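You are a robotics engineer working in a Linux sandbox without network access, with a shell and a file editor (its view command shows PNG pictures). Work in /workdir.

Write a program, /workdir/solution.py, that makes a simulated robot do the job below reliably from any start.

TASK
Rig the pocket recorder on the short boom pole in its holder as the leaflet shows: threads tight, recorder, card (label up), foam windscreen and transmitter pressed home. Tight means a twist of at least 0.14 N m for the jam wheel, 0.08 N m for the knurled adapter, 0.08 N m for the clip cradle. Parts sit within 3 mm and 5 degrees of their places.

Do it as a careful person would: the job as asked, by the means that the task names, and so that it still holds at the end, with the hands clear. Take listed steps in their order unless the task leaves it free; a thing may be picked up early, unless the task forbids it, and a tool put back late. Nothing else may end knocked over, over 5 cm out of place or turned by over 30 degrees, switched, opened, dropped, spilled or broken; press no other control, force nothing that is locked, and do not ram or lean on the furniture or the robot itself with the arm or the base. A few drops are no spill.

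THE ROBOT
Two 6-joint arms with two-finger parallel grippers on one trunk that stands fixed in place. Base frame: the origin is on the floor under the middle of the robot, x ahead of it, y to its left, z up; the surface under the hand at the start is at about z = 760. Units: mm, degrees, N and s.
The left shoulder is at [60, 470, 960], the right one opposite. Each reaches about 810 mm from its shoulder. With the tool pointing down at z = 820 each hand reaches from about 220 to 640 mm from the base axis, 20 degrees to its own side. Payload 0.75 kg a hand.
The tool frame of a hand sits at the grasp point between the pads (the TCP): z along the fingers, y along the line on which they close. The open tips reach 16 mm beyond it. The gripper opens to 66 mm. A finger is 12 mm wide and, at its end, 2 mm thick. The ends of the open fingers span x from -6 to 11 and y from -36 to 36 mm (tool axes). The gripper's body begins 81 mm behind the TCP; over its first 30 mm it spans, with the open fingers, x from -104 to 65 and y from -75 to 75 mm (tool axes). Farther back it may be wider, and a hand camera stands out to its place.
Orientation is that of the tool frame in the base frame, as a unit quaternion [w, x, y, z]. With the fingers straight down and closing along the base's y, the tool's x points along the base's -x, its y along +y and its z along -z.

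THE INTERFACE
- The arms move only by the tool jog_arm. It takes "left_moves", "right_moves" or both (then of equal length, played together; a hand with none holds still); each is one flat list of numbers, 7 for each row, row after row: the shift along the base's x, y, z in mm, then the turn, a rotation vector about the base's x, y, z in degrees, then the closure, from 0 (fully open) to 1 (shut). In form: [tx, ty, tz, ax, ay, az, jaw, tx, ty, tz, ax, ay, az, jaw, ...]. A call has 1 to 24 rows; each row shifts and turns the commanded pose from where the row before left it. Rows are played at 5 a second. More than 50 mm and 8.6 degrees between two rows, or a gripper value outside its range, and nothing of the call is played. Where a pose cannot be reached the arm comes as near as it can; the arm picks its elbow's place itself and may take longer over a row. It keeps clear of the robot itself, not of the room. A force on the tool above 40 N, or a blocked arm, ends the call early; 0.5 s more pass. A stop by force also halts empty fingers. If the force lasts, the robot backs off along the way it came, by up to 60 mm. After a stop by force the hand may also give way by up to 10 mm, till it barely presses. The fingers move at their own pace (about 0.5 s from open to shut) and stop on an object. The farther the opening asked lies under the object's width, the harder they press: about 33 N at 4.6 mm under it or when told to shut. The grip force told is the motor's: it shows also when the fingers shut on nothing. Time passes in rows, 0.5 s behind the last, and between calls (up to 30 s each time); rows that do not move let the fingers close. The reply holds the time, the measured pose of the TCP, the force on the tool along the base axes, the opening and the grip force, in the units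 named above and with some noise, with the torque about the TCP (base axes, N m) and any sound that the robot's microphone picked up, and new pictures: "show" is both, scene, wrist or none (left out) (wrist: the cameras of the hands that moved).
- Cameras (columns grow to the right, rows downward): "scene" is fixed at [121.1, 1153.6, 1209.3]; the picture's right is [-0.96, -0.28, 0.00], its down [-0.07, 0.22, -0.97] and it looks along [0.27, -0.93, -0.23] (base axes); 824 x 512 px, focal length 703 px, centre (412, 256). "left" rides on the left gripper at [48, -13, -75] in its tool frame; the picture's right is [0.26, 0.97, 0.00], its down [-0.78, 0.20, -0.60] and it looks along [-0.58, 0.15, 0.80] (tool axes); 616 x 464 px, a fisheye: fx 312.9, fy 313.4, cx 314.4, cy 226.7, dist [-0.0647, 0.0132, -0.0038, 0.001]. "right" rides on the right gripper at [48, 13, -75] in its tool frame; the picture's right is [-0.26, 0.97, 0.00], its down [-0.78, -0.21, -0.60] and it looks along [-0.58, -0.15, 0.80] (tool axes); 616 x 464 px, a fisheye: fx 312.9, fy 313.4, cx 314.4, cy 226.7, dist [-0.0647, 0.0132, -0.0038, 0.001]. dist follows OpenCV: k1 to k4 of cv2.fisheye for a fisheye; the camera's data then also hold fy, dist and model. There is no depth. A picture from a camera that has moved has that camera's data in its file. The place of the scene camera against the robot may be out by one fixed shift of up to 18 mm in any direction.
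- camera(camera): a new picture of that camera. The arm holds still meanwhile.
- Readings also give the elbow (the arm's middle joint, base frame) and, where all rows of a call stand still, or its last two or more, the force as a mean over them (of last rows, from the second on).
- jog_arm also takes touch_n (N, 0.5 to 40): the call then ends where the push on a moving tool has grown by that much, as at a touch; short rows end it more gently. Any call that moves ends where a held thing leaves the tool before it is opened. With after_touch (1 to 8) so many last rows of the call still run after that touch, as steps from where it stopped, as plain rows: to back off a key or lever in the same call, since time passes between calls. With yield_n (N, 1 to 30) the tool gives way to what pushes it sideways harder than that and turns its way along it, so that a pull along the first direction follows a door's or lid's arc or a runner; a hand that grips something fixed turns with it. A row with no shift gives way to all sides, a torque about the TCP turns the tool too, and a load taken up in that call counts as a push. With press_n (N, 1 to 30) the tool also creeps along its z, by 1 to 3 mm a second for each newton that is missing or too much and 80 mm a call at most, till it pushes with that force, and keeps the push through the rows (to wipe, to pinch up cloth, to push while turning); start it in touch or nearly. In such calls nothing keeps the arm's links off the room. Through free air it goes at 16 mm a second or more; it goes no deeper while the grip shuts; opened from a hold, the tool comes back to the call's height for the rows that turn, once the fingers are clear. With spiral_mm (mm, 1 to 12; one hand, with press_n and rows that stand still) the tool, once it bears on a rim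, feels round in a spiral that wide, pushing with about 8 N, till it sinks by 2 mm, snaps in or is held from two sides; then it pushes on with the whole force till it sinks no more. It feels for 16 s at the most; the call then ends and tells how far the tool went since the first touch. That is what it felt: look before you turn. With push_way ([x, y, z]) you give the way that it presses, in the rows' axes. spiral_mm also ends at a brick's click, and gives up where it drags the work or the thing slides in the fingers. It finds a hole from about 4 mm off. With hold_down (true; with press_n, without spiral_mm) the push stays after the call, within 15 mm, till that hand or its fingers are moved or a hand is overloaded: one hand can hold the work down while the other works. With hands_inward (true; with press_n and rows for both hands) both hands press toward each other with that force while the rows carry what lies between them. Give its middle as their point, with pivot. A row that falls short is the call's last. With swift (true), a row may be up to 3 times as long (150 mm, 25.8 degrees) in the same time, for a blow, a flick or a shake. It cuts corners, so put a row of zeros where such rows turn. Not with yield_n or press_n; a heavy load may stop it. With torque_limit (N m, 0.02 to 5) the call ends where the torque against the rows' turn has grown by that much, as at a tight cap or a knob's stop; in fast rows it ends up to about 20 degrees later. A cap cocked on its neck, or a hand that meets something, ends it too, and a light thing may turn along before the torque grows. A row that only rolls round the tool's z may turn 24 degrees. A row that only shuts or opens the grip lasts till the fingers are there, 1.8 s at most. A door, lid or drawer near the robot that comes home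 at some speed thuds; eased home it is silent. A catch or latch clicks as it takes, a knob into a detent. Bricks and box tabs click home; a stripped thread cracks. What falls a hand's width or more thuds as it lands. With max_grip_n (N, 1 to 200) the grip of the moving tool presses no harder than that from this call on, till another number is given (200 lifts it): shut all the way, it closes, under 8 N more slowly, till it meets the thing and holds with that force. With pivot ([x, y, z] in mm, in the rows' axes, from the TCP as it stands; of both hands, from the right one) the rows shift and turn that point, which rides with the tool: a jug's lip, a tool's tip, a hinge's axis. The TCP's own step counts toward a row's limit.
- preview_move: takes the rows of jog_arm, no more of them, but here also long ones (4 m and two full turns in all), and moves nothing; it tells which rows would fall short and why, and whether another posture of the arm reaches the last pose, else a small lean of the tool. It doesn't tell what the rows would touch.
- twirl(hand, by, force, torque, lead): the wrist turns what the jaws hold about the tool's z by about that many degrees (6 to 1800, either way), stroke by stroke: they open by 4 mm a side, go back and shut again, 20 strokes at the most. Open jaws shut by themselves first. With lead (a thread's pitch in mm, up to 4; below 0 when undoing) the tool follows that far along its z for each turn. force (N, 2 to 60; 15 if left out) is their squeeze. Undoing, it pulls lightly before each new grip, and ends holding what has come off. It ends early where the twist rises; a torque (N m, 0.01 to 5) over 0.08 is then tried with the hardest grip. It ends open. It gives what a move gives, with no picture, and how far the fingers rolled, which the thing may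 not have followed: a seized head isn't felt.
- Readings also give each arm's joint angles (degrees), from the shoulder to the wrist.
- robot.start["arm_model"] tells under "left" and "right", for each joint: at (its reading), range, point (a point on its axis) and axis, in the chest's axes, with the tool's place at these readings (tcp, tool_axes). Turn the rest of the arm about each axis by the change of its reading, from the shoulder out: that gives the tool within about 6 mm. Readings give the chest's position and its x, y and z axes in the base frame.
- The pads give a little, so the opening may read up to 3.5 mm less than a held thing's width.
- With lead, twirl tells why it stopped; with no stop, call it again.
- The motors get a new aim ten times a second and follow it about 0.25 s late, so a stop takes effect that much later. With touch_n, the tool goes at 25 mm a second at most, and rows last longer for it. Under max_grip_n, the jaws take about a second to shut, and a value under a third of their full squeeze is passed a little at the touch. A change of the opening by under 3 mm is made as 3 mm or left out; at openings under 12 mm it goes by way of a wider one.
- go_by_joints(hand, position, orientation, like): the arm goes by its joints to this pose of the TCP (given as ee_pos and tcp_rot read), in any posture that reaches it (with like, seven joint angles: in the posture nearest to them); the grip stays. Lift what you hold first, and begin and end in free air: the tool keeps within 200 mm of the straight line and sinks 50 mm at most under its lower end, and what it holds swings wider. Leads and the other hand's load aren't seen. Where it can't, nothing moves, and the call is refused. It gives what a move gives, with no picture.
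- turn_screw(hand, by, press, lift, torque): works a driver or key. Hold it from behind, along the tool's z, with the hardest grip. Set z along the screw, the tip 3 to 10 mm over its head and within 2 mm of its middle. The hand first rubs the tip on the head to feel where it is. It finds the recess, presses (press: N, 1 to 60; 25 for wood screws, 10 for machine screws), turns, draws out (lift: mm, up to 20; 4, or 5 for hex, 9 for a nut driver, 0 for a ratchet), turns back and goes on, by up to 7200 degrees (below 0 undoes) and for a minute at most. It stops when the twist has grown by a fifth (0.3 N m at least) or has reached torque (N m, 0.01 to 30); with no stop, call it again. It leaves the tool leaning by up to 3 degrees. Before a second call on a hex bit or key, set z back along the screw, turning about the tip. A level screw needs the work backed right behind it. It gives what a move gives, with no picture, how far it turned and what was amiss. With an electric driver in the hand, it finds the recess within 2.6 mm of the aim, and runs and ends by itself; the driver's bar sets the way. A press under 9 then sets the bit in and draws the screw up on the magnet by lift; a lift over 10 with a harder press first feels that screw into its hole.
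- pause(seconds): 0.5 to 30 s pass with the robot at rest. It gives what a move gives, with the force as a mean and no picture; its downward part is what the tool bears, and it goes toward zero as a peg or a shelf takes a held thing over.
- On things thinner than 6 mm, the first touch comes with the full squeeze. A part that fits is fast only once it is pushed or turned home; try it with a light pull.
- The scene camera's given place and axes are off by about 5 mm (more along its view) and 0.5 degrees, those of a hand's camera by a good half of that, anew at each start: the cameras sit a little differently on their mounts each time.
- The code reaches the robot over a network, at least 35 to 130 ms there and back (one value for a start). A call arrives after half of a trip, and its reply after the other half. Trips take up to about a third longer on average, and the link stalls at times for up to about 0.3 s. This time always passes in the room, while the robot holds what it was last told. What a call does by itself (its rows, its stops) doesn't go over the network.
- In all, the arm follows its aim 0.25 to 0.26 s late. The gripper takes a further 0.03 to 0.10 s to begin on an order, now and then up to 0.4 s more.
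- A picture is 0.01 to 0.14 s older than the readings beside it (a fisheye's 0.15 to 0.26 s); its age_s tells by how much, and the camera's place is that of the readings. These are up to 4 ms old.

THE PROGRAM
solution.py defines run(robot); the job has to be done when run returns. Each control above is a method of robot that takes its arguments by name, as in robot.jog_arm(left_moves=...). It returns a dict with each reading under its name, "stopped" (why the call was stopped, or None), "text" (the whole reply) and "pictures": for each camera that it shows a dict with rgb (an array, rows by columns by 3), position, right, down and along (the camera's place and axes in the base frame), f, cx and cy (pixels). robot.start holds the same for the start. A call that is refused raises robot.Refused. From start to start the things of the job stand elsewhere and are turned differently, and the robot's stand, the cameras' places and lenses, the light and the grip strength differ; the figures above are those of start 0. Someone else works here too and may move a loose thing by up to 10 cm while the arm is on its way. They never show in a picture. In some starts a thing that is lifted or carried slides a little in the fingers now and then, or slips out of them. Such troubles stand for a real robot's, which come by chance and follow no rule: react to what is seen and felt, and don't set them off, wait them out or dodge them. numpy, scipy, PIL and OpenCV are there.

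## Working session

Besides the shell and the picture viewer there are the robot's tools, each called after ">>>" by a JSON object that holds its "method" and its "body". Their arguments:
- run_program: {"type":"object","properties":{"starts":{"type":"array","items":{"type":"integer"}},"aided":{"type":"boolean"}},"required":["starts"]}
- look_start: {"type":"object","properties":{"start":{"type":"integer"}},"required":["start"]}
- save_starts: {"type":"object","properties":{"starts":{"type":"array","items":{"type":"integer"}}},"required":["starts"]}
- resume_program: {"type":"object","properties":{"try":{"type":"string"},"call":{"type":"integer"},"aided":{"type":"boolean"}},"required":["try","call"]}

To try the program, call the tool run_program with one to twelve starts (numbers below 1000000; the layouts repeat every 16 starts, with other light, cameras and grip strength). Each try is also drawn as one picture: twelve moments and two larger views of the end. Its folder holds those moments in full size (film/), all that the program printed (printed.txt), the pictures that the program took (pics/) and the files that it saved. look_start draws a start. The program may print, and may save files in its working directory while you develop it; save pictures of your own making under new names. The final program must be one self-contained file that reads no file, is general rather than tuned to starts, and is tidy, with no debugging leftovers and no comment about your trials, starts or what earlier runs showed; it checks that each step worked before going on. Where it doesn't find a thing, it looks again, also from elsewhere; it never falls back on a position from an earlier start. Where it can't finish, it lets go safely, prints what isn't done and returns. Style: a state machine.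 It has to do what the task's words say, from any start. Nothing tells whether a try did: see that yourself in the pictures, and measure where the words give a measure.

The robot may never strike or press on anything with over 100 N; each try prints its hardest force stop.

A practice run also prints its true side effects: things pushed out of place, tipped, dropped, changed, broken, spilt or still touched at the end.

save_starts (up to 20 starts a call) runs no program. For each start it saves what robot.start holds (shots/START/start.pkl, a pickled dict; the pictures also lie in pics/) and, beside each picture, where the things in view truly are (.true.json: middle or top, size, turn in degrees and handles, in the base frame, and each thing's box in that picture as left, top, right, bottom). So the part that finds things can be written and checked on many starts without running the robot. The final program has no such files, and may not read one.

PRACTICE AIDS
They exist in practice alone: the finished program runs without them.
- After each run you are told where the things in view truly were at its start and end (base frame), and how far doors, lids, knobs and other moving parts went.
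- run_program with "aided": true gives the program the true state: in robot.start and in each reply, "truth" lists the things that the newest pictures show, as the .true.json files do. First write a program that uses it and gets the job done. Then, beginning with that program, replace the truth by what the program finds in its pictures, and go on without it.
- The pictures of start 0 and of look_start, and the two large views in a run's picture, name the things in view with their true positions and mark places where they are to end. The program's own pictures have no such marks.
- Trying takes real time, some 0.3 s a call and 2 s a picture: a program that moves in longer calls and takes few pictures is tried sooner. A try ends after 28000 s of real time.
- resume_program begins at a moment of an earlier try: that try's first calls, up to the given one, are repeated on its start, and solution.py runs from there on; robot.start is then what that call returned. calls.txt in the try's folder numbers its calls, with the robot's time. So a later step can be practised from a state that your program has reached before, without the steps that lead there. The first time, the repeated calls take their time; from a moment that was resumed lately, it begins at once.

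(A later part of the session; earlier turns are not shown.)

```bash
cd /workdir; cat src/40_shapes*; cat src/48_finding*
```

```text
# ----------------------------------------------------------------------------------------------------------------------
# Shapes of the parts, as convex pieces and flat marks
# ----------------------------------------------------------------------------------------------------------------------
def corners(x, y, z):
    return np.array([(a, b, c) for a in x for b in y for c in z], float)


def rounded(x, y, z, radius):
    """Points on a box with rounded edges."""
    ways = unit(corners((0, 1, 2.4), (0, 1, 2.4), (0, 1, 2.4))[1:])
    low, high = np.array([x, y, z], float).T
    signs = corners((-1, 1), (-1, 1), (-1, 1))
    centres = (low + high) / 2 + signs * ((high - low) / 2 - radius)
    return np.unique((centres[:, None] + radius * signs[:, None] * ways).reshape(-1, 3).round(3), axis=0)


def ring(radius, centre, axis=2, count=32):
    angle = np.linspace(0, 2 * np.pi, count, endpoint=False)
    circle = np.stack([np.cos(angle), np.sin(angle), 0 * angle], axis=1)
    return radius * np.roll(circle, (axis + 1) % 3, axis=1) + centre


def lathe(*profile):
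    """Points of a body of revolution about z, from (radius, height) pairs."""
    return np.vstack([ring(radius, (0, 0, height)) for radius, height in profile])


class Piece:
    """A convex solid, or with `facing` a flat mark that shows from one side. `tint` names its colour, if it has one."""

    def __init__(self, points, tint, facing=None):
        self.points, self.tint, self.facing = np.asarray(points, float), tint, facing
        self.centre = self.points.mean(axis=0)
        if facing is None:
            hull = ConvexHull(self.points)
            self.points = self.points[hull.vertices]
            self.planes = np.unique(hull.equations.round(4), axis=0)

    def outline(self, eye):
        """The corners of the outline as seen from a point, counter-clockwise."""
        view = unit(self.centre - eye)
        if self.facing is not None and view @ self.facing > -0.2:
            return self.points[:0]
        side = unit(np.cross(view, EX if abs(view[0]) < 0.8 else EY))
        local = (self.points - eye) @ np.column_stack([side, np.cross(view, side), view])
        spots = local[:, :2] / np.maximum(local[:, 2:], 1.0)
        return self.points[cv2.convexHull((1000 * spots).astype(np.float32), returnPoints=False)[:, 0]]

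    def covers(self, eye, points, margin):
        """Which points lie within or behind this solid, grown by a margin."""
        start = self.planes[:, :3] @ eye + self.planes[:, 3] - margin
        rate = (points - eye) @ self.planes[:, :3].T
        with np.errstate(divide="ignore", invalid="ignore"):
            crossing = -start / rate
        enter = np.where(rate < 0, crossing, 0.0).max(axis=1)
        leave = np.where(rate > 0, crossing, 1.0).min(axis=1)
        return enter < np.minimum(leave, 1.0)


def moved(pieces, frame):
    return [Piece(apply(frame, piece.points), piece.tint, None if piece.facing is None else frame[:3, :3] @ piece.facing)
            for piece in pieces]


def mirrored(points):
    points = np.array(points, float)
    return np.vstack([points, points * (-1, 1, 1)])


def slab(outline, low, high):
    return np.array([(x, y, z) for x, y in outline for z in (low, high)], float)


WHEEL_HEIGHT, ADAPTER_BODY, ADAPTER_HEIGHT = 9.2, 16.8, 23.6
STUD_SHOULDER, STUD_TOP = 85.7, 101.2
CRADLE_FLOOR = 19.5
SLOT = np.array([26.0, 23.4, 16.1])
JACK = np.array([0.0, -55.1, 18.2])

SHAPES = {
    # Origin on the board, below the stud.
    "stud": [Piece(lathe((4.8, STUD_SHOULDER), (4.8, STUD_TOP)), "any"),
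             Piece(lathe((8.5, 56.4), (8.5, STUD_SHOULDER - 0.7), (7.8, STUD_SHOULDER)), "any"),
             Piece(ring(4.7, (0, 0, STUD_TOP)), "any", EZ),
             Piece(rounded((-10.5, 10.5), (-13.7, 13.7), (28.4, 56.4), 3.5), "dark")],
    "holder": [Piece(corners((-54.5, 54.5), (-54, 310), (0, 8)), "dark"),
               Piece(np.vstack([ring(16, (0, y, 42.5), axis=1) for y in (225, 375)]), "dark"),
               Piece(np.vstack([ring(12, (0, y, 42.5), axis=1) for y in (-13, 225)]), "dark"),
               Piece(lathe((8.5, 8), (8.5, STUD_TOP)), "any")],
    # Origin in the middle of the lower face.
    "wheel": [Piece(lathe((22.9, 0), (23.95, 1), (23.95, WHEEL_HEIGHT - 1), (22.9, WHEEL_HEIGHT)), "red"),
              Piece(ring(4.9, (0, 0, WHEEL_HEIGHT)), "any", EZ), Piece(ring(4.9, (0, 0, 0)), "any", -EZ)],
    # Origin in the mouth of the bore, z toward the screw.
    "adapter": [Piece(lathe((8.5, 0), (9.1, 0.6), (9.1, ADAPTER_BODY - 0.6), (8.5, ADAPTER_BODY)), "brass"),
                Piece(lathe((3.0, ADAPTER_BODY), (3.0, ADAPTER_HEIGHT)), "steel"),
                Piece(ring(4.8, (0, 0, 0)), "dark", -EZ), Piece(ring(8.9, (0, 0, ADAPTER_BODY)), "brass", EZ)],
    # Origin in the mouth of the threaded boss, y toward the nose.
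    "cradle": [Piece(mirrored(slab([(29.2, -49.6), (29.2, -16), (16.5, 42), (15.2, 44.3), (12.3, 45.5)],
                                   CRADLE_FLOOR - 3.5, CRADLE_FLOOR)), "dark"),
               Piece(corners((27.2, 29.2), (-49.6, -16), (CRADLE_FLOOR - 3.5, 38.5)), "dark"),
               Piece(corners((-27.2, -29.2), (-49.6, -16), (CRADLE_FLOOR - 3.5, 38.5)), "dark"),
               Piece(corners((-29.2, 29.2), (-49.6, -47.4), (CRADLE_FLOOR - 3.5, CRADLE_FLOOR + 4)), "dark"),
               Piece(lathe((10, 0), (10, CRADLE_FLOOR - 3)), "dark")],
    # Origin in the middle of the underside, y toward the microphones.
    "recorder": [Piece(rounded((-26, 26), (-55.1, 55.1), (0, 30.2), 3.9), "pale"),
                 Piece(corners((-19.5, 19.5), (55, 59.5), (4, 26)), "dark"),
                 Piece(corners((-19, 19), (59.5, 80), (5, 25)), None),
                 Piece(corners((-20.9, 20.9), (13.6, 41.3), (30.4,)), "dark", EZ),
                 Piece(corners((-18.3, 18.3), (16.2, 38.8), (30.5,)), "bright", EZ),
                 Piece(ring(6.5, (0, -3.75, 30.5)), "red", EZ),
                 Piece(SLOT + corners((0.1,), (-13.5, 13.5), (-2.3, 2.3)), "dark", EX),
                 Piece(ring(2.2, JACK - 0.1 * EY, axis=1), "dark", -EY)]
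    + [Piece(ring(4.1, (x, -21.85, 30.5)), "dark", EZ) for x in (-14.05, 0, 14.05)],
    # Origin in the middle of the leading edge, which goes in along -z; the label faces +y.
    "card": [Piece([(x, y, z) for x, z in ((-12, 0), (8, 0), (12, 4), (12, 32), (-12, 32)) for y in (-1.05, 1.05)], "yellow")],
    # Origin in the middle of the mouth, which goes on along -z.
    "foam": [Piece(rounded((-29.1, 29.1), (-21.2, 21.2), (0, 48), 11.9), "pale"),
             Piece(corners((-20.3, 20.3), (-11.2, 11.2), (0,)), "dark", -EZ)],
    # Origin at the tip of the plug, which goes in along -z.
    "transmitter": [Piece(rounded((-10, 10), (-8.1, 8.1), (13.8, 53.9), 2.3), "blue"),
                    Piece(lathe((0.8, 0), (1.6, 1.5), (1.6, 13.8)), "steel")],
}
WIDTHS = {"wheel": 47.0, "adapter": 18.0, "cradle": 58.4, "recorder": 52.0, "card": 2.1, "foam": 58.0,
          "transmitter": 20.0}
FINGER = [np.array([(-0.8, 0, 14.8), (8.8, 0, 14.8), (-0.8, 1.8, 14.8), (8.8, 1.8, 14.8), (-27.2, 7.5, -57.6),
                    (21, 5, -37), (19.2, 25, -37), (-27.2, 26, -57.6)]),
          np.vstack([ring(8.3, (19.6, y, -49.8), axis=1, count=12) for y in (5.7, 26.5)]),
          corners((-27, 24), (6, 30), (-56, -81))]


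def held_pieces(name, squash, sight):
    """Seen from the hand, foam is squashed, flat faces glare and the adapter's far rim gives no edge end-on."""
    if name in ("card", "transmitter"):
        return [Piece(SHAPES[name][0].points, "glaring " + SHAPES[name][0].tint)] + SHAPES[name][1:]
    if name == "foam":
        return moved(SHAPES[name], np.diag(np.r_[1.0 - squash, 1.0]))
    if name == "adapter" and abs(sight[2]) > 0.75:
        return [Piece(SHAPES[name][0].points, None)] + SHAPES[name][1:]
    return SHAPES[name]


def finger_pieces(gap):
    return [Piece((points + (0, gap / 2, 0)) * (1, side, 1), "dark") for points in FINGER for side in (-1, 1)]
# ----------------------------------------------------------------------------------------------------------------------
# Finding the parts that lie about
# ----------------------------------------------------------------------------------------------------------------------
TABLE_LEVEL, CARD_STAND = -11.0, 2.2
TAIL_DOWN = about(0, -20.5)[:, 2]
UPS = {"holder": [EZ], "wheel": [EZ], "adapter": [EY, EZ], "cradle": [TAIL_DOWN, EZ], "recorder": [EZ],
       "card": [EZ], "foam": [EY], "transmitter": [EY]}
# What else may point up after a fall.
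FALLEN_UPS = {"wheel": [EY], "adapter": [], "recorder": [EY, -EZ, EX, -EX], "card": [EY], "foam": [EZ, EX],
              "cradle": [EY, *unit([(0.0, -0.3, -0.96), (0.98, -0.21, 0.0), (-0.98, -0.21, 0.0)])],
              "transmitter": [-EZ, EX]}
# The least merit of a fit from close by that is taken for the real thing.
BELIEVED = {"wheel": 0.45, "adapter": 0.33, "cradle": 0.33, "recorder": 0.48, "card": 0.33, "foam": 0.4, "transmitter": 0.42}
CELL = 4.0
MAP = np.stack(np.meshgrid(np.arange(-180.0, 240.0, CELL), np.arange(-540.0, 540.0, CELL), indexing="ij"), axis=-1)
EVERYWHERE = np.ones(MAP.shape[:2], bool)
FRONTS = {"card": ((0.0, 1.05, 21.0), EY), "foam": ((0.0, 0.0, 0.0), -EZ), "transmitter": ((0.0, 8.1, 37.0), EY)}


def shows_front(name, picture, frame):
    """Whether white print, or the foam's mouth that is darker than its lip, shows on the expected side."""
    def colours(*spans):
        return picture.sample(picture.soft, picture.pixels(apply(frame, FRONTS[name][0] + corners(*spans))))

    if name == "foam":
        mouth, lip = (np.median(colours(np.arange(-14, 15, 2), rows, (1,))) for rows in (np.arange(-2, 9), (-13, -14, -15)))
        note('front', mouth, lip)
        return mouth < 0.8 * lip
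    red, green, blue = colours(np.arange(-7, 8), (0,), np.arange(-7, 7)).T + 4.0
    white = blue > 0.55 * green if name == "card" else red / blue > np.median(red / blue) + 0.15
    note('front', white.mean())
    return white.mean() > (0.1 if name == "card" else 0.06)


def plug_contrast(picture, frame):
    """How much the place of the transmitter's plug differs from what lies to both sides of it."""
    side = unit(np.cross(apply(inverse(frame), picture.frame[:3, 3]), EZ))
    lines = corners((0,), (0,), np.arange(3, 11)) + np.array([-4.0, -0.7, 0.0, 0.7, 4.0])[:, None, None] * side
    level = np.sqrt(picture.sample(picture.soft, picture.pixels(apply(frame, lines))))
    return np.median(np.minimum(norm(level[1:4] - level[0]), norm(level[1:4] - level[4])).max(axis=0))


def flipped(name, frame, axis):
    """A part's frame after half a turn of its body about one of its own axes."""
    return swung(frame, apply(frame, SHAPES[name][0].points.min(axis=0) + np.ptp(SHAPES[name][0].points, axis=0) / 2),
                 180.0 * frame[:3, :3] @ axis)


def right_way_round(name, pictures, frame, covers):
    """The ends of the transmitter are told apart by the plug, those of a lying card by its clipped corner, and the
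    faces of the recorder by its keys."""
    if name == "transmitter":
        frames = [frame, flipped(name, frame, EY if abs(frame[2, 1]) > 0.7 else EX)]
        note('plug', [[round(float(plug_contrast(picture, other)), 1) for picture in pictures] for other in frames])
        return max(frames, key=lambda other: sum(min(plug_contrast(picture, other), 2.0) for picture in pictures))
    if name in ("card", "recorder") and frame[2, 2] < 0.9:
        fits = [Fit(pictures, held_pieces(name, 0.0, EY), flipped(name, frame, axis), loose(0.5, 1.0), (3, 2, 2), covers)
                for axis in (0 * EX, EX, EY, EZ)]
        note('corner', [(round(fit.quality, 2), fit.count) for fit in fits])
        return max(fits, key=lambda fit: (fit.quality - 0.35) * fit.count).frame
    return frame


def solid_points(name):
    return np.vstack([piece.points for piece in SHAPES[name] if piece.facing is None])


def middle_of(name):
    points = solid_points(name)
    return (points.min(axis=0) + points.max(axis=0)) / 2


def resting(name, up, places, yaws):
    """Frames of a part that lies with one of its directions up and its middle over given places."""
    axis = np.cross(up, EZ)
    rotation = turn((unit(axis) if norm(axis) > 1e-6 else EX) * math.degrees(math.acos(np.clip(up[2], -1.0, 1.0))))
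    middle = rotation @ middle_of(name)
    lying = pose((-middle[0], -middle[1], -(solid_points(name) @ rotation[2]).min()), rotation)
    places = np.asarray(places, float)
    level = np.where((np.abs(places) < BOARD_HALF + 5).all(axis=-1), 0.0, TABLE_LEVEL)
    if name == "card" and up[2] > 0.9:
        level = level + CARD_STAND
    return pose(np.concatenate([places, level[..., None]], axis=-1), about(2, yaws)) @ lying


def nearest_up(name, frames):
    """Of the directions that can point up when a part is at rest, the one that most nearly does."""
    ups = np.array(FALLEN_UPS[name] + UPS[name] * (name != "card"))
    ups = np.vstack([ups, -ups])
    return ups[(frames[..., 2, :3] @ ups.T).argmax(axis=-1)]


def squared_up(name, frame):
    """The frame of a round part that lies on its side, rolled so that its y points up."""
    if name not in ("wheel", "adapter") or abs(frame[2, 2]) > 0.7:
        return frame
    side = unit(np.cross(EZ, frame[:3, 2]))
    return pose(frame[:3, 3], np.column_stack([side, np.cross(frame[:3, 2], side), frame[:3, 2]]))


def inner_points(name, count=70):
    """Points spread through the pieces that have a part's main colour."""
    points = solid_points(name)
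    cloud = np.random.default_rng(0).uniform(points.min(axis=0), points.max(axis=0), (60 * count, 3))
    inside = [(cloud @ piece.planes[:, :3].T + piece.planes[:, 3] < 0).all(axis=1)
              for piece in SHAPES[name] if piece.facing is None and piece.tint in (None, SHAPES[name][0].tint)]
    return cloud[np.any(inside, axis=0)][:count]


def outer_points(name):
    """Points just inside the surface of those pieces, far from each other."""
    cloud = inner_points(name, 1500)
    chosen, away = [], norm(cloud - cloud.mean(axis=0))
    for _ in range(50):
        chosen.append(cloud[away.argmax()])
        away = np.minimum(away, norm(cloud - chosen[-1]))
    return np.array(chosen)


class Evidence:
    """How much the pictures agree that there is something of a given colour at a point."""

    def __init__(self, pictures, likeness, covers):
        self.pictures, self.layers = pictures, []
        for picture in pictures:
            known = picture.hidden.copy()
            for pieces, frame in covers:
                known |= paint(picture, pieces, frame, 3)
            self.layers.append(np.dstack([likeness(picture.soft), 1.0 - known]).astype(np.float32))

    def weighed(self, points):
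        total, weights = np.zeros(points.shape[:-1]), np.zeros(points.shape[:-1])
        for picture, layer in zip(self.pictures, self.layers):
            pixels = picture.pixels(points)
            share, free = np.moveaxis(picture.sample(layer, pixels), -1, 0)
            sight = picture.frame[:3, 3] - points
            weight = free * picture.shows(pixels) * np.maximum(unit(sight)[..., 2] - 0.25, 0.0) * (250.0 / norm(sight)) ** 2
            total, weights = total + share * weight, weights + weight
        return total, weights

    def at(self, points):
        total, weights = self.weighed(points)
        return total / (weights + 0.05)

    def level(self, height):
        return self.at(np.dstack([MAP, np.full(MAP.shape[:2], height)])).astype(np.float32)


def main_colour(name):
    tint = SHAPES[name][0].tint
    if tint == "pale":
        return lambda colour: np.maximum(tint_share(colour, tint) - 0.3, 0.0) / 0.7
    if tint == "dark":
        return lambda colour: tint_share(colour, tint) * ~(is_green(colour) | is_wood(colour))
    return lambda colour: tint_share(colour, tint)


def blackness(colour):
    return 1.0 - step_up(colour.max(axis=-1), 62.0, 100.0)


def best_views(pictures, point, count):
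    """The pictures that show a point largest."""
    shown = [picture for picture in pictures if picture.shows(picture.pixels([point]))[0]]
    return sorted(shown, key=lambda picture: norm(picture.frame[:3, 3] - point))[:count]


def lying_spread(frame, shift=5.0, yaw=10.0, tilt=1.5):
    return loose_in_world(frame, (shift, shift, 0.5 + tilt / 3.0), (tilt, tilt, yaw))


def blobs(lying, evidence, region, count):
    """The places where the map shows blobs like that of some points, best first."""
    size = np.sqrt(np.prod(np.ptp(lying[:, :2], axis=0) + 4.0)) / CELL
    chart = evidence.level(lying[:, 2].mean())
    chart = cv2.GaussianBlur(chart, (0, 0), 0.25 * size) - 0.7 * cv2.GaussianBlur(chart, (0, 0), 0.9 * size)
    chart[(chart < cv2.dilate(chart, np.ones((5, 5), np.uint8))) | ~region] = 0.0
    for _ in range(count):
        cell = np.unravel_index(chart.argmax(), chart.shape)
        if chart[cell] < 0.08:
            return
        chart[norm(MAP - MAP[cell]) < 0.8 * size * CELL + 8.0] = 0.0
        yield MAP[cell]


def lying_guesses(name, up, evidence, place):
    """The frames in which a part at rest near a place would best fill what shows of its colour."""
    inner = inner_points(name)
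    steps = np.linspace(-1.0, 1.0, 5) * (2.0 + 0.15 * np.ptp(inner, axis=0).max())
    yaws = np.arange(0.0, 360.0, 15.0)
    frames = resting(name, up, (place + corners(steps, steps, (0,))[:, :2])[None], yaws[:, None])
    scores = evidence.at(apply(frames.reshape(-1, 4, 4), inner)).mean(axis=1).reshape(frames.shape[:2])
    tops, guesses = scores.max(axis=1), []
    while len(guesses) < 4 and tops.max() > max(0.25, 0.8 * scores.max()):
        index = tops.argmax()
        tops[np.abs(wrap(yaws - yaws[index])) < 50.0] = 0.0
        guesses.append(frames[index, scores[index].argmax()])
    return guesses


def leaning_guesses(name, evidence, place, covers):
    """The same for a part in any attitude: many random frames climb to their best fill."""
    def scored(middles, turns):
        cloud = middles[:, None] + (points - middle_of(name)) @ np.swapaxes(turns, 1, 2)
        floor = np.where((np.abs(cloud[..., :2]) < BOARD_HALF).all(axis=2), 0.0, TABLE_LEVEL)
        return evidence.at(cloud).mean(axis=1) - 0.01 * np.maximum(floor - cloud[..., 2], 0.0).max(axis=1)

    random, points = np.random.default_rng(0), outer_points(name)
    size = np.ptp(points, axis=0).max()
    turns = Rotation.from_quat(random.normal(size=(6000, 4))).as_matrix()
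    middles = np.c_[place + random.normal(0.0, 0.12 * size, (6000, 2)), random.uniform(-5.0, 15.0 + 0.5 * size, 6000)]
    best = np.argsort(-scored(middles, turns))[:48]
    middles, turns = middles[best], turns[best]
    for reach in (1.0, 0.8, 0.6, 0.5, 0.4, 0.3, 0.2):
        steps = reach * random.normal(size=(48, 40, 6)) * (np.arange(40) > 0)[:, None]
        middles = (middles[:, None] + 0.05 * size * steps[..., :3]).reshape(-1, 3)
        turns = Rotation.from_rotvec(0.2 * steps[..., 3:].reshape(-1, 3)).as_matrix() @ np.repeat(turns, 40, axis=0)
        scores = scored(middles, turns)
        best = 40 * np.arange(48) + scores.reshape(48, 40).argmax(axis=1)
        middles, turns, scores = middles[best], turns[best], scores[best]
    guesses = []
    for index in np.argsort(-scores):
        frame = pose(middles[index] - turns[index] @ middle_of(name), turns[index])
        if scores[index] > 0.3 and all(norm(step_to(other, frame)[3:]) > 15.0 for other in guesses):
            guesses.append(frame)
    return guesses[:16]


def search(name, pictures, covers, evidence, region, fallen=False):
    """The best fit of a part to the blobs of its colour in a region of the map.
    A part that has `fallen` may lie on any side, and may lean on something."""
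    def fitted(guess, tilt):
        fit = Fit(best_views(pictures, apply(guess, middle_of(name)), 4), SHAPES[name], guess,
                  lying_spread(guess, 6.0, 15.0, tilt), (14, 10, 7, 5, 3, 2, 2), covers)
        total, weights = evidence.weighed(apply(fit.frame, inner))
        filled = (total.mean() + 0.01) / (weights.mean() + 0.06)
        fit.merit, fit.tilt = fit.quality * min(1.0, 1.5 * filled, 2.5 * fit.seen) - 0.04 * (tilt > 1.5), tilt
        return fit

    def sure():
        return any(fit.merit > BELIEVED[name] + 0.2 for fit in fits)

    inner, fits = inner_points(name), []
    for up in UPS[name] + FALLEN_UPS[name] * fallen:
        for place in blobs(apply(resting(name, up, (0.0, 0.0), 0.0), inner), evidence, region, 3):
            fits += [fitted(guess, 1.5) for guess in lying_guesses(name, up, evidence, place)]
            if sure():
                break
    if fallen and not sure():
        raised = apply(resting(name, FALLEN_UPS[name][0] if name == "card" else UPS[name][0], (0.0, 0.0), 0.0), inner) + 8.0 * EZ
        for place in blobs(raised, evidence, region, 2):
            fits += [fitted(guess, 12.0) for guess in leaning_guesses(name, evidence, place, covers)]
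    for fit in sorted(fits, key=lambda fit: -fit.merit)[:2]:
        if not sure():
            shifts = 0.1 * np.ptp(inner, axis=0).max() * np.vstack([0 * EX, fit.frame[:3, :3].T, -fit.frame[:3, :3].T])
            fits += [fitted(shifted(fit.frame, shift), 12.0 if fallen else 1.5) for shift in shifts]
            fits += [fitted(flipped(name, fit.frame, axis), fit.tilt) for axis in (np.eye(3) if fallen else [fit.frame[2, :3]])]
    return max(fits, key=lambda fit: fit.merit, default=None)


def find_holder(pictures):
    """The holder lies along the board: match its footprint, then fit the stud."""
    chart = Evidence(pictures, main_colour("holder"), ()).level(8.0)
    plate = SHAPES["holder"][0]
    size = (np.ptp(plate.points, axis=0)[:2] / CELL).round().astype(int) | 1
    sums = [cv2.boxFilter(chart, -1, (int(size[1] + rim), int(size[0] + rim)), normalize=False) for rim in (0, 8)]
    score = (2.5 * sums[0] - 1.5 * sums[1]) * (np.abs(MAP) < BOARD_HALF).all(axis=2)
    guess = pose(np.r_[MAP[np.unravel_index(score.argmax(), score.shape)] - plate.centre[:2], 0.0])
    return Fit(pictures, SHAPES["holder"], guess, loose((6, 6, 0.3), (0.2, 0.2, 1.0)), (14, 10, 7, 5, 3, 2))


def find_blocks(pictures, covers):
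    """Boxes round the wooden blocks that stand on the board."""
    chart = Evidence(pictures, lambda c: 1.0 * (c[..., 0] > c[..., 1]) * (c[..., 1] > 1.12 * c[..., 2]), covers).level(8.0)
    solid = (chart > 0.6) & (np.abs(MAP) < BOARD_HALF - 14).all(axis=2)
    count, labels = cv2.connectedComponents(solid.astype(np.uint8))
    spots = [MAP[labels == label] for label in range(1, count)]
    return boxes_at(np.eye(4), [np.c_[np.r_[cells.min(axis=0) - 2, 0], np.r_[cells.max(axis=0) + 2, 16]]
                                for cells in spots if len(cells) > 5])
```

```bash
cd /workdir; cat src/80_rigging*; cat src/90_machine*
```

```text
# ----------------------------------------------------------------------------------------------------------------------
# The threads
# ----------------------------------------------------------------------------------------------------------------------
class Thread:
    """Heights of a part's lower face: on the screw's end, where the thread begins, and when it is tight."""

    def __init__(self, rim, home, turns, pitch):
        self.rim, self.home, self.pitch = rim, home, pitch
        self.entry = home + turns * pitch


ADAPTER_HOME = STUD_SHOULDER + WHEEL_HEIGHT
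THREADS = {"wheel": Thread(STUD_TOP, STUD_SHOULDER, 4, 1.59),
           "adapter": Thread(STUD_TOP, ADAPTER_HOME, 3, 1.59),
           "cradle": Thread(ADAPTER_HOME + ADAPTER_HEIGHT + 0.3, ADAPTER_HOME + ADAPTER_BODY, 4, 1.27)}
TWISTS = {"wheel": 0.25, "adapter": 0.12}
CRADLE_YAW, FIRST_TURN, STROKE_STEP = 180.0, 60.0, 7.5
CRANK_SPOT, CRANK_BITE, CRANK_FORCE = np.array([35.0, -37.0, CRADLE_FLOOR + 15.0]), 7.0, 9.5


class Screwer(Handler):
    def __init__(self, robot):
        super().__init__(robot)
        self.to_turn, self.stop_yaw = {}, CRADLE_YAW

    def on_stud(self, height, yaw=0.0, offset=(0.0, 0.0)):
        return flat(*(self.parts["stud"][:2, 3] + offset), height, yaw)

    def fit_near(self, pictures, pieces, frame, spread, covers=()):
        """A fit from the expected place; if that is poor, the best of fits from other places and turns."""
        fit = Fit(pictures, pieces, frame, spread, (14, 10, 7, 5, 3, 2, 2), covers)
        if fit.quality < 0.45:
            guesses = [shifted(frame, shift) for shift in corners(np.arange(-24, 25, 8), np.arange(-24, 25, 8), (0,))]
            guesses += [swung(frame, self.parts["stud"][:3, 3], yaw * EZ) for yaw in range(10, 360, 10)]
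            other = max((Fit(pictures, pieces, guess, spread, (14, 10, 7, 5, 3, 2, 2), covers) for guess in guesses),
                        key=lambda other: other.quality)
            if other.quality > fit.quality + 0.1:
                return other
        return fit

    def move_stud(self, place):
        shift = np.r_[place[:2], 0.0] - self.on_stud(0.0)[:3, 3]
        for name in ("holder", "stud", *self.to_turn):
            self.parts[name] = shifted(self.parts[name], shift)

    def fit_stack(self, pictures, below, covers=()):
        """A fit of the stud with the parts that are tight on it."""
        pieces = SHAPES["stud"][1::2] if "adapter" in below else SHAPES["stud"]
        for name in below:
            pieces = pieces + moved(SHAPES[name], pose(THREADS[name].home * EZ))
        return self.fit_near(pictures, pieces, self.on_stud(0.0), loose((3.0, 3.0, 0.5), (0.1, 0.1, 0.5)), covers)

    def measure_stud(self, below):
        """Find the stud's axis from close by."""
        pictures = []
        for _ in range(3):
            pictures = self.views(self.on_stud(98.0)[:3, 3], 140.0, 2, pictures, elevation=35.0, without=("stud", *below))
            fit = self.fit_stack(pictures, below)
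            note('stud', fit.frame[:3, 3], round(fit.quality, 2))
            if fit.quality > 0.3:
                return self.move_stud(fit.frame[:3, 3])
        raise Trouble("the stud was not seen")

    def start_thread(self, name):
        """Set a part on the screw's end and turn it till a light pull shows that it has caught."""
        thread = THREADS[name]
        self.to_turn.pop(name, None)
        below = list(THREADS)[:list(THREADS).index(name)]
        self.measure_stud(below)
        steps = ((thread.rim + 25.0, 0.0), (thread.rim, 0.0), (thread.entry, FIRST_TURN / 2), (thread.entry, FIRST_TURN))
        yaws = [CRADLE_YAW] if name == "cradle" else np.arange(0.0, 360.0, 15.0)
        hand, way = self.fetch(name, np.array([[self.on_stud(z, yaw - turned) for z, turned in steps] for yaw in yaws]))

        def at(height, turned=0.0, offset=(0.0, 0.0)):
            return self.on_stud(height, yaw_of(way[0]) - turned, offset) @ inverse(hand.seat)

        first = max(thread.entry, thread.rim - 2.5)
        self.travel(hand, hand.calibration.joints(at(thread.rim + 18.0)))
        for attempt in range(6):
            offset = self.random.normal(0.0, 0.3 * attempt, 2)
            self.inspect(hand, carried=True)
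            hand.slide(at(thread.rim + 6.0), 4.0)
            hand.settle(at(thread.rim + 3.5, 0.0, offset), hand.seat[:3, 3], across=0.5, along=1.5)
            sh(hand, 'over')
            for circles in ((), (2.4,), (2.4, 3.6)):
                hand.plunge(at(first - 1.5, 0.0, offset), hand.seat[:3, 3], -EZ, circles)
                self.inspect(hand)
                sh(hand, 'plunged')
                if hand.part[2, 3] < (first + 1.0 if circles else thread.rim - 2.5):
                    break
            offset = hand.part[:2, 3] - self.parts["stud"][:2, 3]
            if hand.part[2, 3] < thread.rim + 0.3 and norm(offset) < 4.0:
                for _ in range(4 * (first > thread.entry)):
                    hand.push(at(thread.entry, 0.0, offset), hand.seat[:3, 3], -EZ, 1.0, lead=3.0)
                    sh(hand, 'sunk')
                    if hand.part[2, 3] < thread.entry + 1.0:
                        break
                low = max(thread.entry, hand.part[2, 3] - 2.0) - 1.5
                turning = [at(low, turned, offset) for turned in np.r_[0.0, np.linspace(0.0, FIRST_TURN, 11)]]
                hand.follow(hand.joints(np.array(turning)), free=False, strain=hand.strain(hand.seat[:3, 3], -2.5 * EZ))
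                sh(hand, 'turned')
                low = hand.part[2, 3]
                hand.plunge(shifted(hand.tool, 7.0 * EZ), hand.seat[:3, 3], EZ)
                self.inspect(hand)
                sh(hand, 'pulled')
                if hand.part[2, 3] < min(low + 3.0, thread.entry + 3.5):
                    self.move_stud(self.on_stud(0.0, 0.0, 0.5 * offset)[:3, 3])
                    self.to_turn[name] = 360.0 * (thread.entry - thread.home) / thread.pitch - FIRST_TURN
                    self.release(hand)
                    self.parts[name] = self.on_stud(thread.entry, yaw_of(self.parts[name]))
                    return
            hand.slide(shifted(hand.tool, (thread.rim + 10.0 - hand.part[2, 3]) * EZ), 4.0)
            hand.slide(at(thread.rim + 12.0))
        raise Trouble("the %s did not catch its thread" % name)

    def measure_height(self, name):
        """Look at a part on the stud from the side, and tell how far it stands over its seat."""
        frame, pictures = self.parts[name], []
        for _ in range(2):
            pictures = self.views(apply(frame, middle_of(name)), 150.0, 2, pictures, elevation=35.0,
                                  without=("stud", *THREADS))
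            fit = self.fit_near(pictures, SHAPES[name], frame, loose(3.0, (0.3, 0.3, 8.0)))
            note('height', name, fit.frame[:3, 3], round(yaw_of(fit.frame), 1), round(fit.quality, 2))
            if fit.quality > 0.3:
                self.move_stud(fit.frame[:3, 3])
                self.parts[name] = flat(*fit.frame[:3, 3], yaw_of(fit.frame))
                return fit.frame[2, 3] - THREADS[name].home
        raise Lost("the %s was not seen on the stud" % name)

    def sweep(self, name):
        """The hand and the tool frames of the best clockwise stroke round a part that is down on the stud."""
        azimuths = -STROKE_STEP * np.arange(48 + 20)
        boxes, best = self.boxes(name, "stud"), (-np.inf, None, None)
        centre = self.on_stud(THREADS[name].home)
        for hand in self.hands.values():
            for lean, spin, _ in corners(np.arange(0, 56, 5), (0, 180), (0,)):
                turns = tool_turns(azimuths, lean, spin)
                tools = centre @ (pinches(4.6 * EZ, turns, 6.5) if name == "wheel" else ring_grips(turns, 1.5, ADAPTER_BODY))
                ease = self.ease(hand, np.stack([tools[:-1], tools[1:]], axis=1), WIDTHS[name] + 13.0, boxes)
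                q = hand.calibration.joints(tools)
                ease[np.abs(np.diff(q, axis=0)).max(axis=1) > 20.0] = -np.inf
                for count in (20, 16, 12, 8, 6):
                    worst = np.lib.stride_tricks.sliding_window_view(ease, count).min(axis=1)
                    for first in np.argsort(-worst)[:6]:
                        score = worst[first] + 0.1 * count - lean / 30.0
                        entry = np.array([tools[first] @ pose((0.0, 0.0, -40.0)), tools[first]])
                        if score > best[0] and np.isfinite(self.ease(hand, entry[None], OPEN, boxes)[0]):
                            best = (score, hand, tools[first:first + count + 1])
        if best[1] is None:
            raise Trouble("no hand can turn the " + name)
        return best[1:]

    def stroke(self, hand, name, tools, friction):
        """Turn the gripped part along a stroke, in short steps where its seat may be near. True once it is tight."""
        index = firm = 0
        while index < len(tools) - 1:
            part = tools[index + 1:index + (7 if self.to_turn[name] > 150.0 and not firm else 2)]
            if not hand.follow(hand.joints(part), free=False) or not hand.holds(name, WIDTHS[name]):
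                raise Trouble("the fingers lost the " + name)
            index, self.to_turn[name] = index + len(part), self.to_turn[name] - STROKE_STEP * len(part)
            if hand.twist - friction > TWISTS[name]:
                hand.wait(3)
            firm = firm + 1 if hand.twist - friction > TWISTS[name] else 0
            TW.append(hand.twist - friction)
            if firm == (1 if name == "wheel" else 3):
                return True
        return False

    def run_down(self, name):
        """Turn wheel or adapter stroke by stroke, till it stands a twist well over the one asked."""
        thread, pad, wide = THREADS[name], np.array([PAD, 0.0, 10.0]), WIDTHS[name] + 13.0
        self.measure_height(name)
        hand, stroke = self.sweep(name)

        def tools():
            rise = thread.pitch * max(0.0, self.to_turn[name]) / 360.0
            return shifted(stroke, rise * (1.0 if name == "wheel" else 0.5) * EZ)

        note('sweep', name, hand.side, len(stroke) - 1, 'lean', round(180 - tilt_of(stroke[0])))
        self.travel(hand, hand.calibration.joints(tools()[0] @ pose((0.0, 0.0, -40.0))), wide)
        hand.look()
        hand.slide(tools()[0], 6.0)
        friction = []
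        for part in np.array_split(tools()[1:], 6):
            hand.follow(hand.joints(part))
            friction.append(hand.twist)
        note('friction', np.array2string(np.array(friction), precision=2))
        tight = False
        while not tight:
            if self.to_turn[name] < -720.0:
                self.to_turn[name] = 0.0
                raise Trouble("the %s did not come tight" % name)
            hand.follow(hand.joints(tools()[-2::-1]))
            hand.settle(tools()[0], pad, across=1.0, along=1.2)
            hand.grip(0.0, 13.0 if name == "wheel" else 200.0)
            tight = self.stroke(hand, name, tools(), np.median(friction))
            note('stroke', CALLS[0], round(self.to_turn[name]), (100 * np.array(TW)).round().astype(int), hand.gap, TW.clear())
            hand.relax()
            hand.grip(wide)
        self.parts[name] = self.on_stud(thread.home)
        self.withdraw(hand)
        if self.measure_height(name) > 1.3:
            raise Trouble("the %s is not down on its seat" % name)

    def crank_grip(self, riders):
        """The hand and its orientation with which the shut finger tips best go round the stud."""
        azimuth, lean, spin = corners(np.arange(-90, 91, 15), np.arange(0, 51, 5), (0, 180)).T
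        turns = tool_turns(azimuth, lean, spin)
        spots = [apply(self.on_stud(THREADS["cradle"].entry, yaw), CRANK_SPOT) for yaw in range(0, 360, 30)]
        tools = pinches(np.array(spots + [spots[-1] + 30.0 * EZ]), turns[:, None], CRANK_BITE)
        boxes = self.boxes("stud", *THREADS, *riders)
        scores = {side: self.ease(hand, tools, 0.0, boxes) - lean / 20.0 - spin / 900.0 for side, hand in self.hands.items()}
        side = max(scores, key=lambda side: scores[side].max())
        if not np.isfinite(scores[side].max()):
            raise Trouble("no hand can turn the cradle")
        return self.hands[side], turns[scores[side].argmax()]

    def cradle_to_turn(self):
        """The count of what the cradle has still to turn, corrected by how it was last seen."""
        self.to_turn["cradle"] += wrap(yaw_of(self.parts["cradle"]) - self.stop_yaw - self.to_turn["cradle"])
        return self.to_turn["cradle"]

    def crank(self, riders):
        """Drive the cradle round with the shut finger tips against the outside of a wing, till it stands a firm push."""
        def place(left):
            return self.on_stud(thread.home + thread.pitch * max(0.0, left) / 360.0, self.stop_yaw + left)

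        def at(left, shift=np.zeros(3)):
            return pinches(apply(place(left), CRANK_SPOT + shift), rotation, CRANK_BITE)

        thread, tip = THREADS["cradle"], np.array([PAD, 0.0, TIP - CRANK_BITE])
        hand, rotation = self.crank_grip(riders)
        left, outward = self.cradle_to_turn() + 40.0, unit(CRANK_SPOT * (1, 1, 0))
        note('crank', hand.side, 'lean', round(180 - tilt_of(pose(rotation=rotation))), 'left', left)
        self.travel(hand, hand.calibration.joints(at(left, 30.0 * EZ)), 0.0)
        hand.look()
        hand.settle(at(left, 18.0 * EZ), tip, across=1.5)
        hand.slide(at(left), 5.0)
        force, crept, trim = 2.0, 0.0, np.zeros(3)
        while force <= CRANK_FORCE:
            if left < -500.0:
                raise Lost("the cradle did not come tight")
            ahead = left - np.array([0.5, 1.0]) * (2.0 if force > 2.0 else 12.0 if left > 20.0 else 7.0)
            push = -force * about(2, self.stop_yaw + ahead + 15.0)[:, :, 0]
            hand.follow(hand.joints(np.array([at(angle, trim) for angle in ahead])), free=False, rest=int(force > 2.0),
                        strain=hand.strain(tip, push))
            spot = apply(inverse(place(left)) @ hand.tool, tip)
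            gone = math.degrees(np.angle(complex(*CRANK_SPOT[:2]) / complex(*spot[:2])))
            missed = (norm(CRANK_SPOT[:2]) - norm(spot[:2])) * outward + (CRANK_SPOT[2] - spot[2]) * EZ
            trim = np.clip(0.8 * trim + 0.4 * missed, -3.0, 3.0)
            if force > 2.0 or gone < 3.0 or norm(missed) > 3.5: note('crank', CALLS[0], round(left), round(gone, 1), force, round(missed @ outward, 1), round(missed[2], 1), hand.force)
            left, crept = left - gone, crept + gone
            self.to_turn["cradle"] = min(left, self.to_turn["cradle"])
            if gone > (3.0 if force == 2.0 else 6.0) or crept > 15.0:
                force, crept = 2.0, 0.0
            elif force == 2.0 or gone < 1.5:
                force += 2.5
        hand.relax()
        hand.slide(at(left + 20.0), 4.0)
        hand.slide(shifted(hand.tool, 30.0 * EZ))
        change = place(self.to_turn["cradle"]) @ inverse(self.parts["cradle"])
        for name in riders:
            self.parts[name] = change @ self.parts[name]

    def tighten_cradle(self):
        """The cradle is tight when it stands the push after all its turns, down on the adapter."""
        self.measure_height("cradle")
        self.crank(("cradle",))
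        height, left = self.measure_height("cradle"), self.cradle_to_turn()
        if height > 3.0 or (left > 20.0 and (height > 0.8 or abs(wrap(left)) > 20.0)):
            raise Trouble("the cradle is not at its stop")
        self.stop_yaw, self.to_turn["cradle"] = yaw_of(self.parts["cradle"]), 0.0
        self.parts["cradle"][2, 3] = THREADS["cradle"].home
# ----------------------------------------------------------------------------------------------------------------------
# The state machine
# ----------------------------------------------------------------------------------------------------------------------
# State: (action, its arguments, the next state, the state to go back to if the part is not where it was put).
STATES = {
    "find the parts": (Rigger.take_stock, (), "start the wheel", None),
    "start the wheel": (Rigger.start_thread, ("wheel",), "tighten the wheel", None),
    "tighten the wheel": (Rigger.run_down, ("wheel",), "start the adapter", "start the wheel"),
    "start the adapter": (Rigger.start_thread, ("adapter",), "tighten the adapter", None),
    "tighten the adapter": (Rigger.run_down, ("adapter",), "start the cradle", "start the adapter"),
    "start the cradle": (Rigger.start_thread, ("cradle",), "tighten the cradle", None),
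    "tighten the cradle": (Rigger.tighten_cradle, (), "set in the recorder", "start the cradle"),
    "set in the recorder": (Rigger.insert, ("recorder",), "press the recorder home", None),
    "press the recorder home": (Rigger.press_home, ("recorder",), "set in the card", "set in the recorder"),
    "set in the card": (Rigger.insert, ("card",), "press the card home", None),
    "press the card home": (Rigger.press_home, ("card",), "keep the rig tight", "set in the card"),
    "keep the rig tight": (Rigger.keep_tight, (False,), "set on the foam", "set in the recorder"),
    "set on the foam": (Rigger.insert, ("foam",), "press the foam home", None),
    "press the foam home": (Rigger.press_home, ("foam",), "set in the transmitter", "set on the foam"),
    "set in the transmitter": (Rigger.insert, ("transmitter",), "press the transmitter home", None),
    "press the transmitter home": (Rigger.press_home, ("transmitter",), "leave the rig tight", "set in the transmitter"),
    "leave the rig tight": (Rigger.keep_tight, (True,), None, "set in the recorder"),
}
TRIES = 6


def work(rigger, state):
    """Go through the states; a state that fails is tried again. Gives the state that could not be done, if any."""
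    failures = dict.fromkeys(STATES, 0)
    while state:
        action, arguments, following, earlier = STATES[state]
        enter_state(rigger, state)
        try:
            action(rigger, *arguments)
            state = following
        except (Trouble, ArithmeticError, LookupError, ValueError, cv2.error) as trouble:
            print("%s: %s" % (state, trouble))
            note('TROUBLE', CALLS[0], state, trouble, '' if isinstance(trouble, Trouble) else 'Error ' + traceback.format_exc())
            failures[state] += 1
            rigger.upset.update(arguments)
            rigger.let_go(keep=failures[state] % 2 == 1 and failures[state] < TRIES and not isinstance(trouble, Slid))
            if failures[state] == TRIES:
                return state
            if isinstance(trouble, Lost) and earlier:
                state = earlier
    return None


def run(robot):
    rigger = Rigger(robot)
    stuck = work(rigger, "find the parts")
    rigger.clear_hands()
    print("Not done: " + ", ".join(list(STATES)[list(STATES).index(stuck):]) if stuck else "The recorder is rigged.")
```

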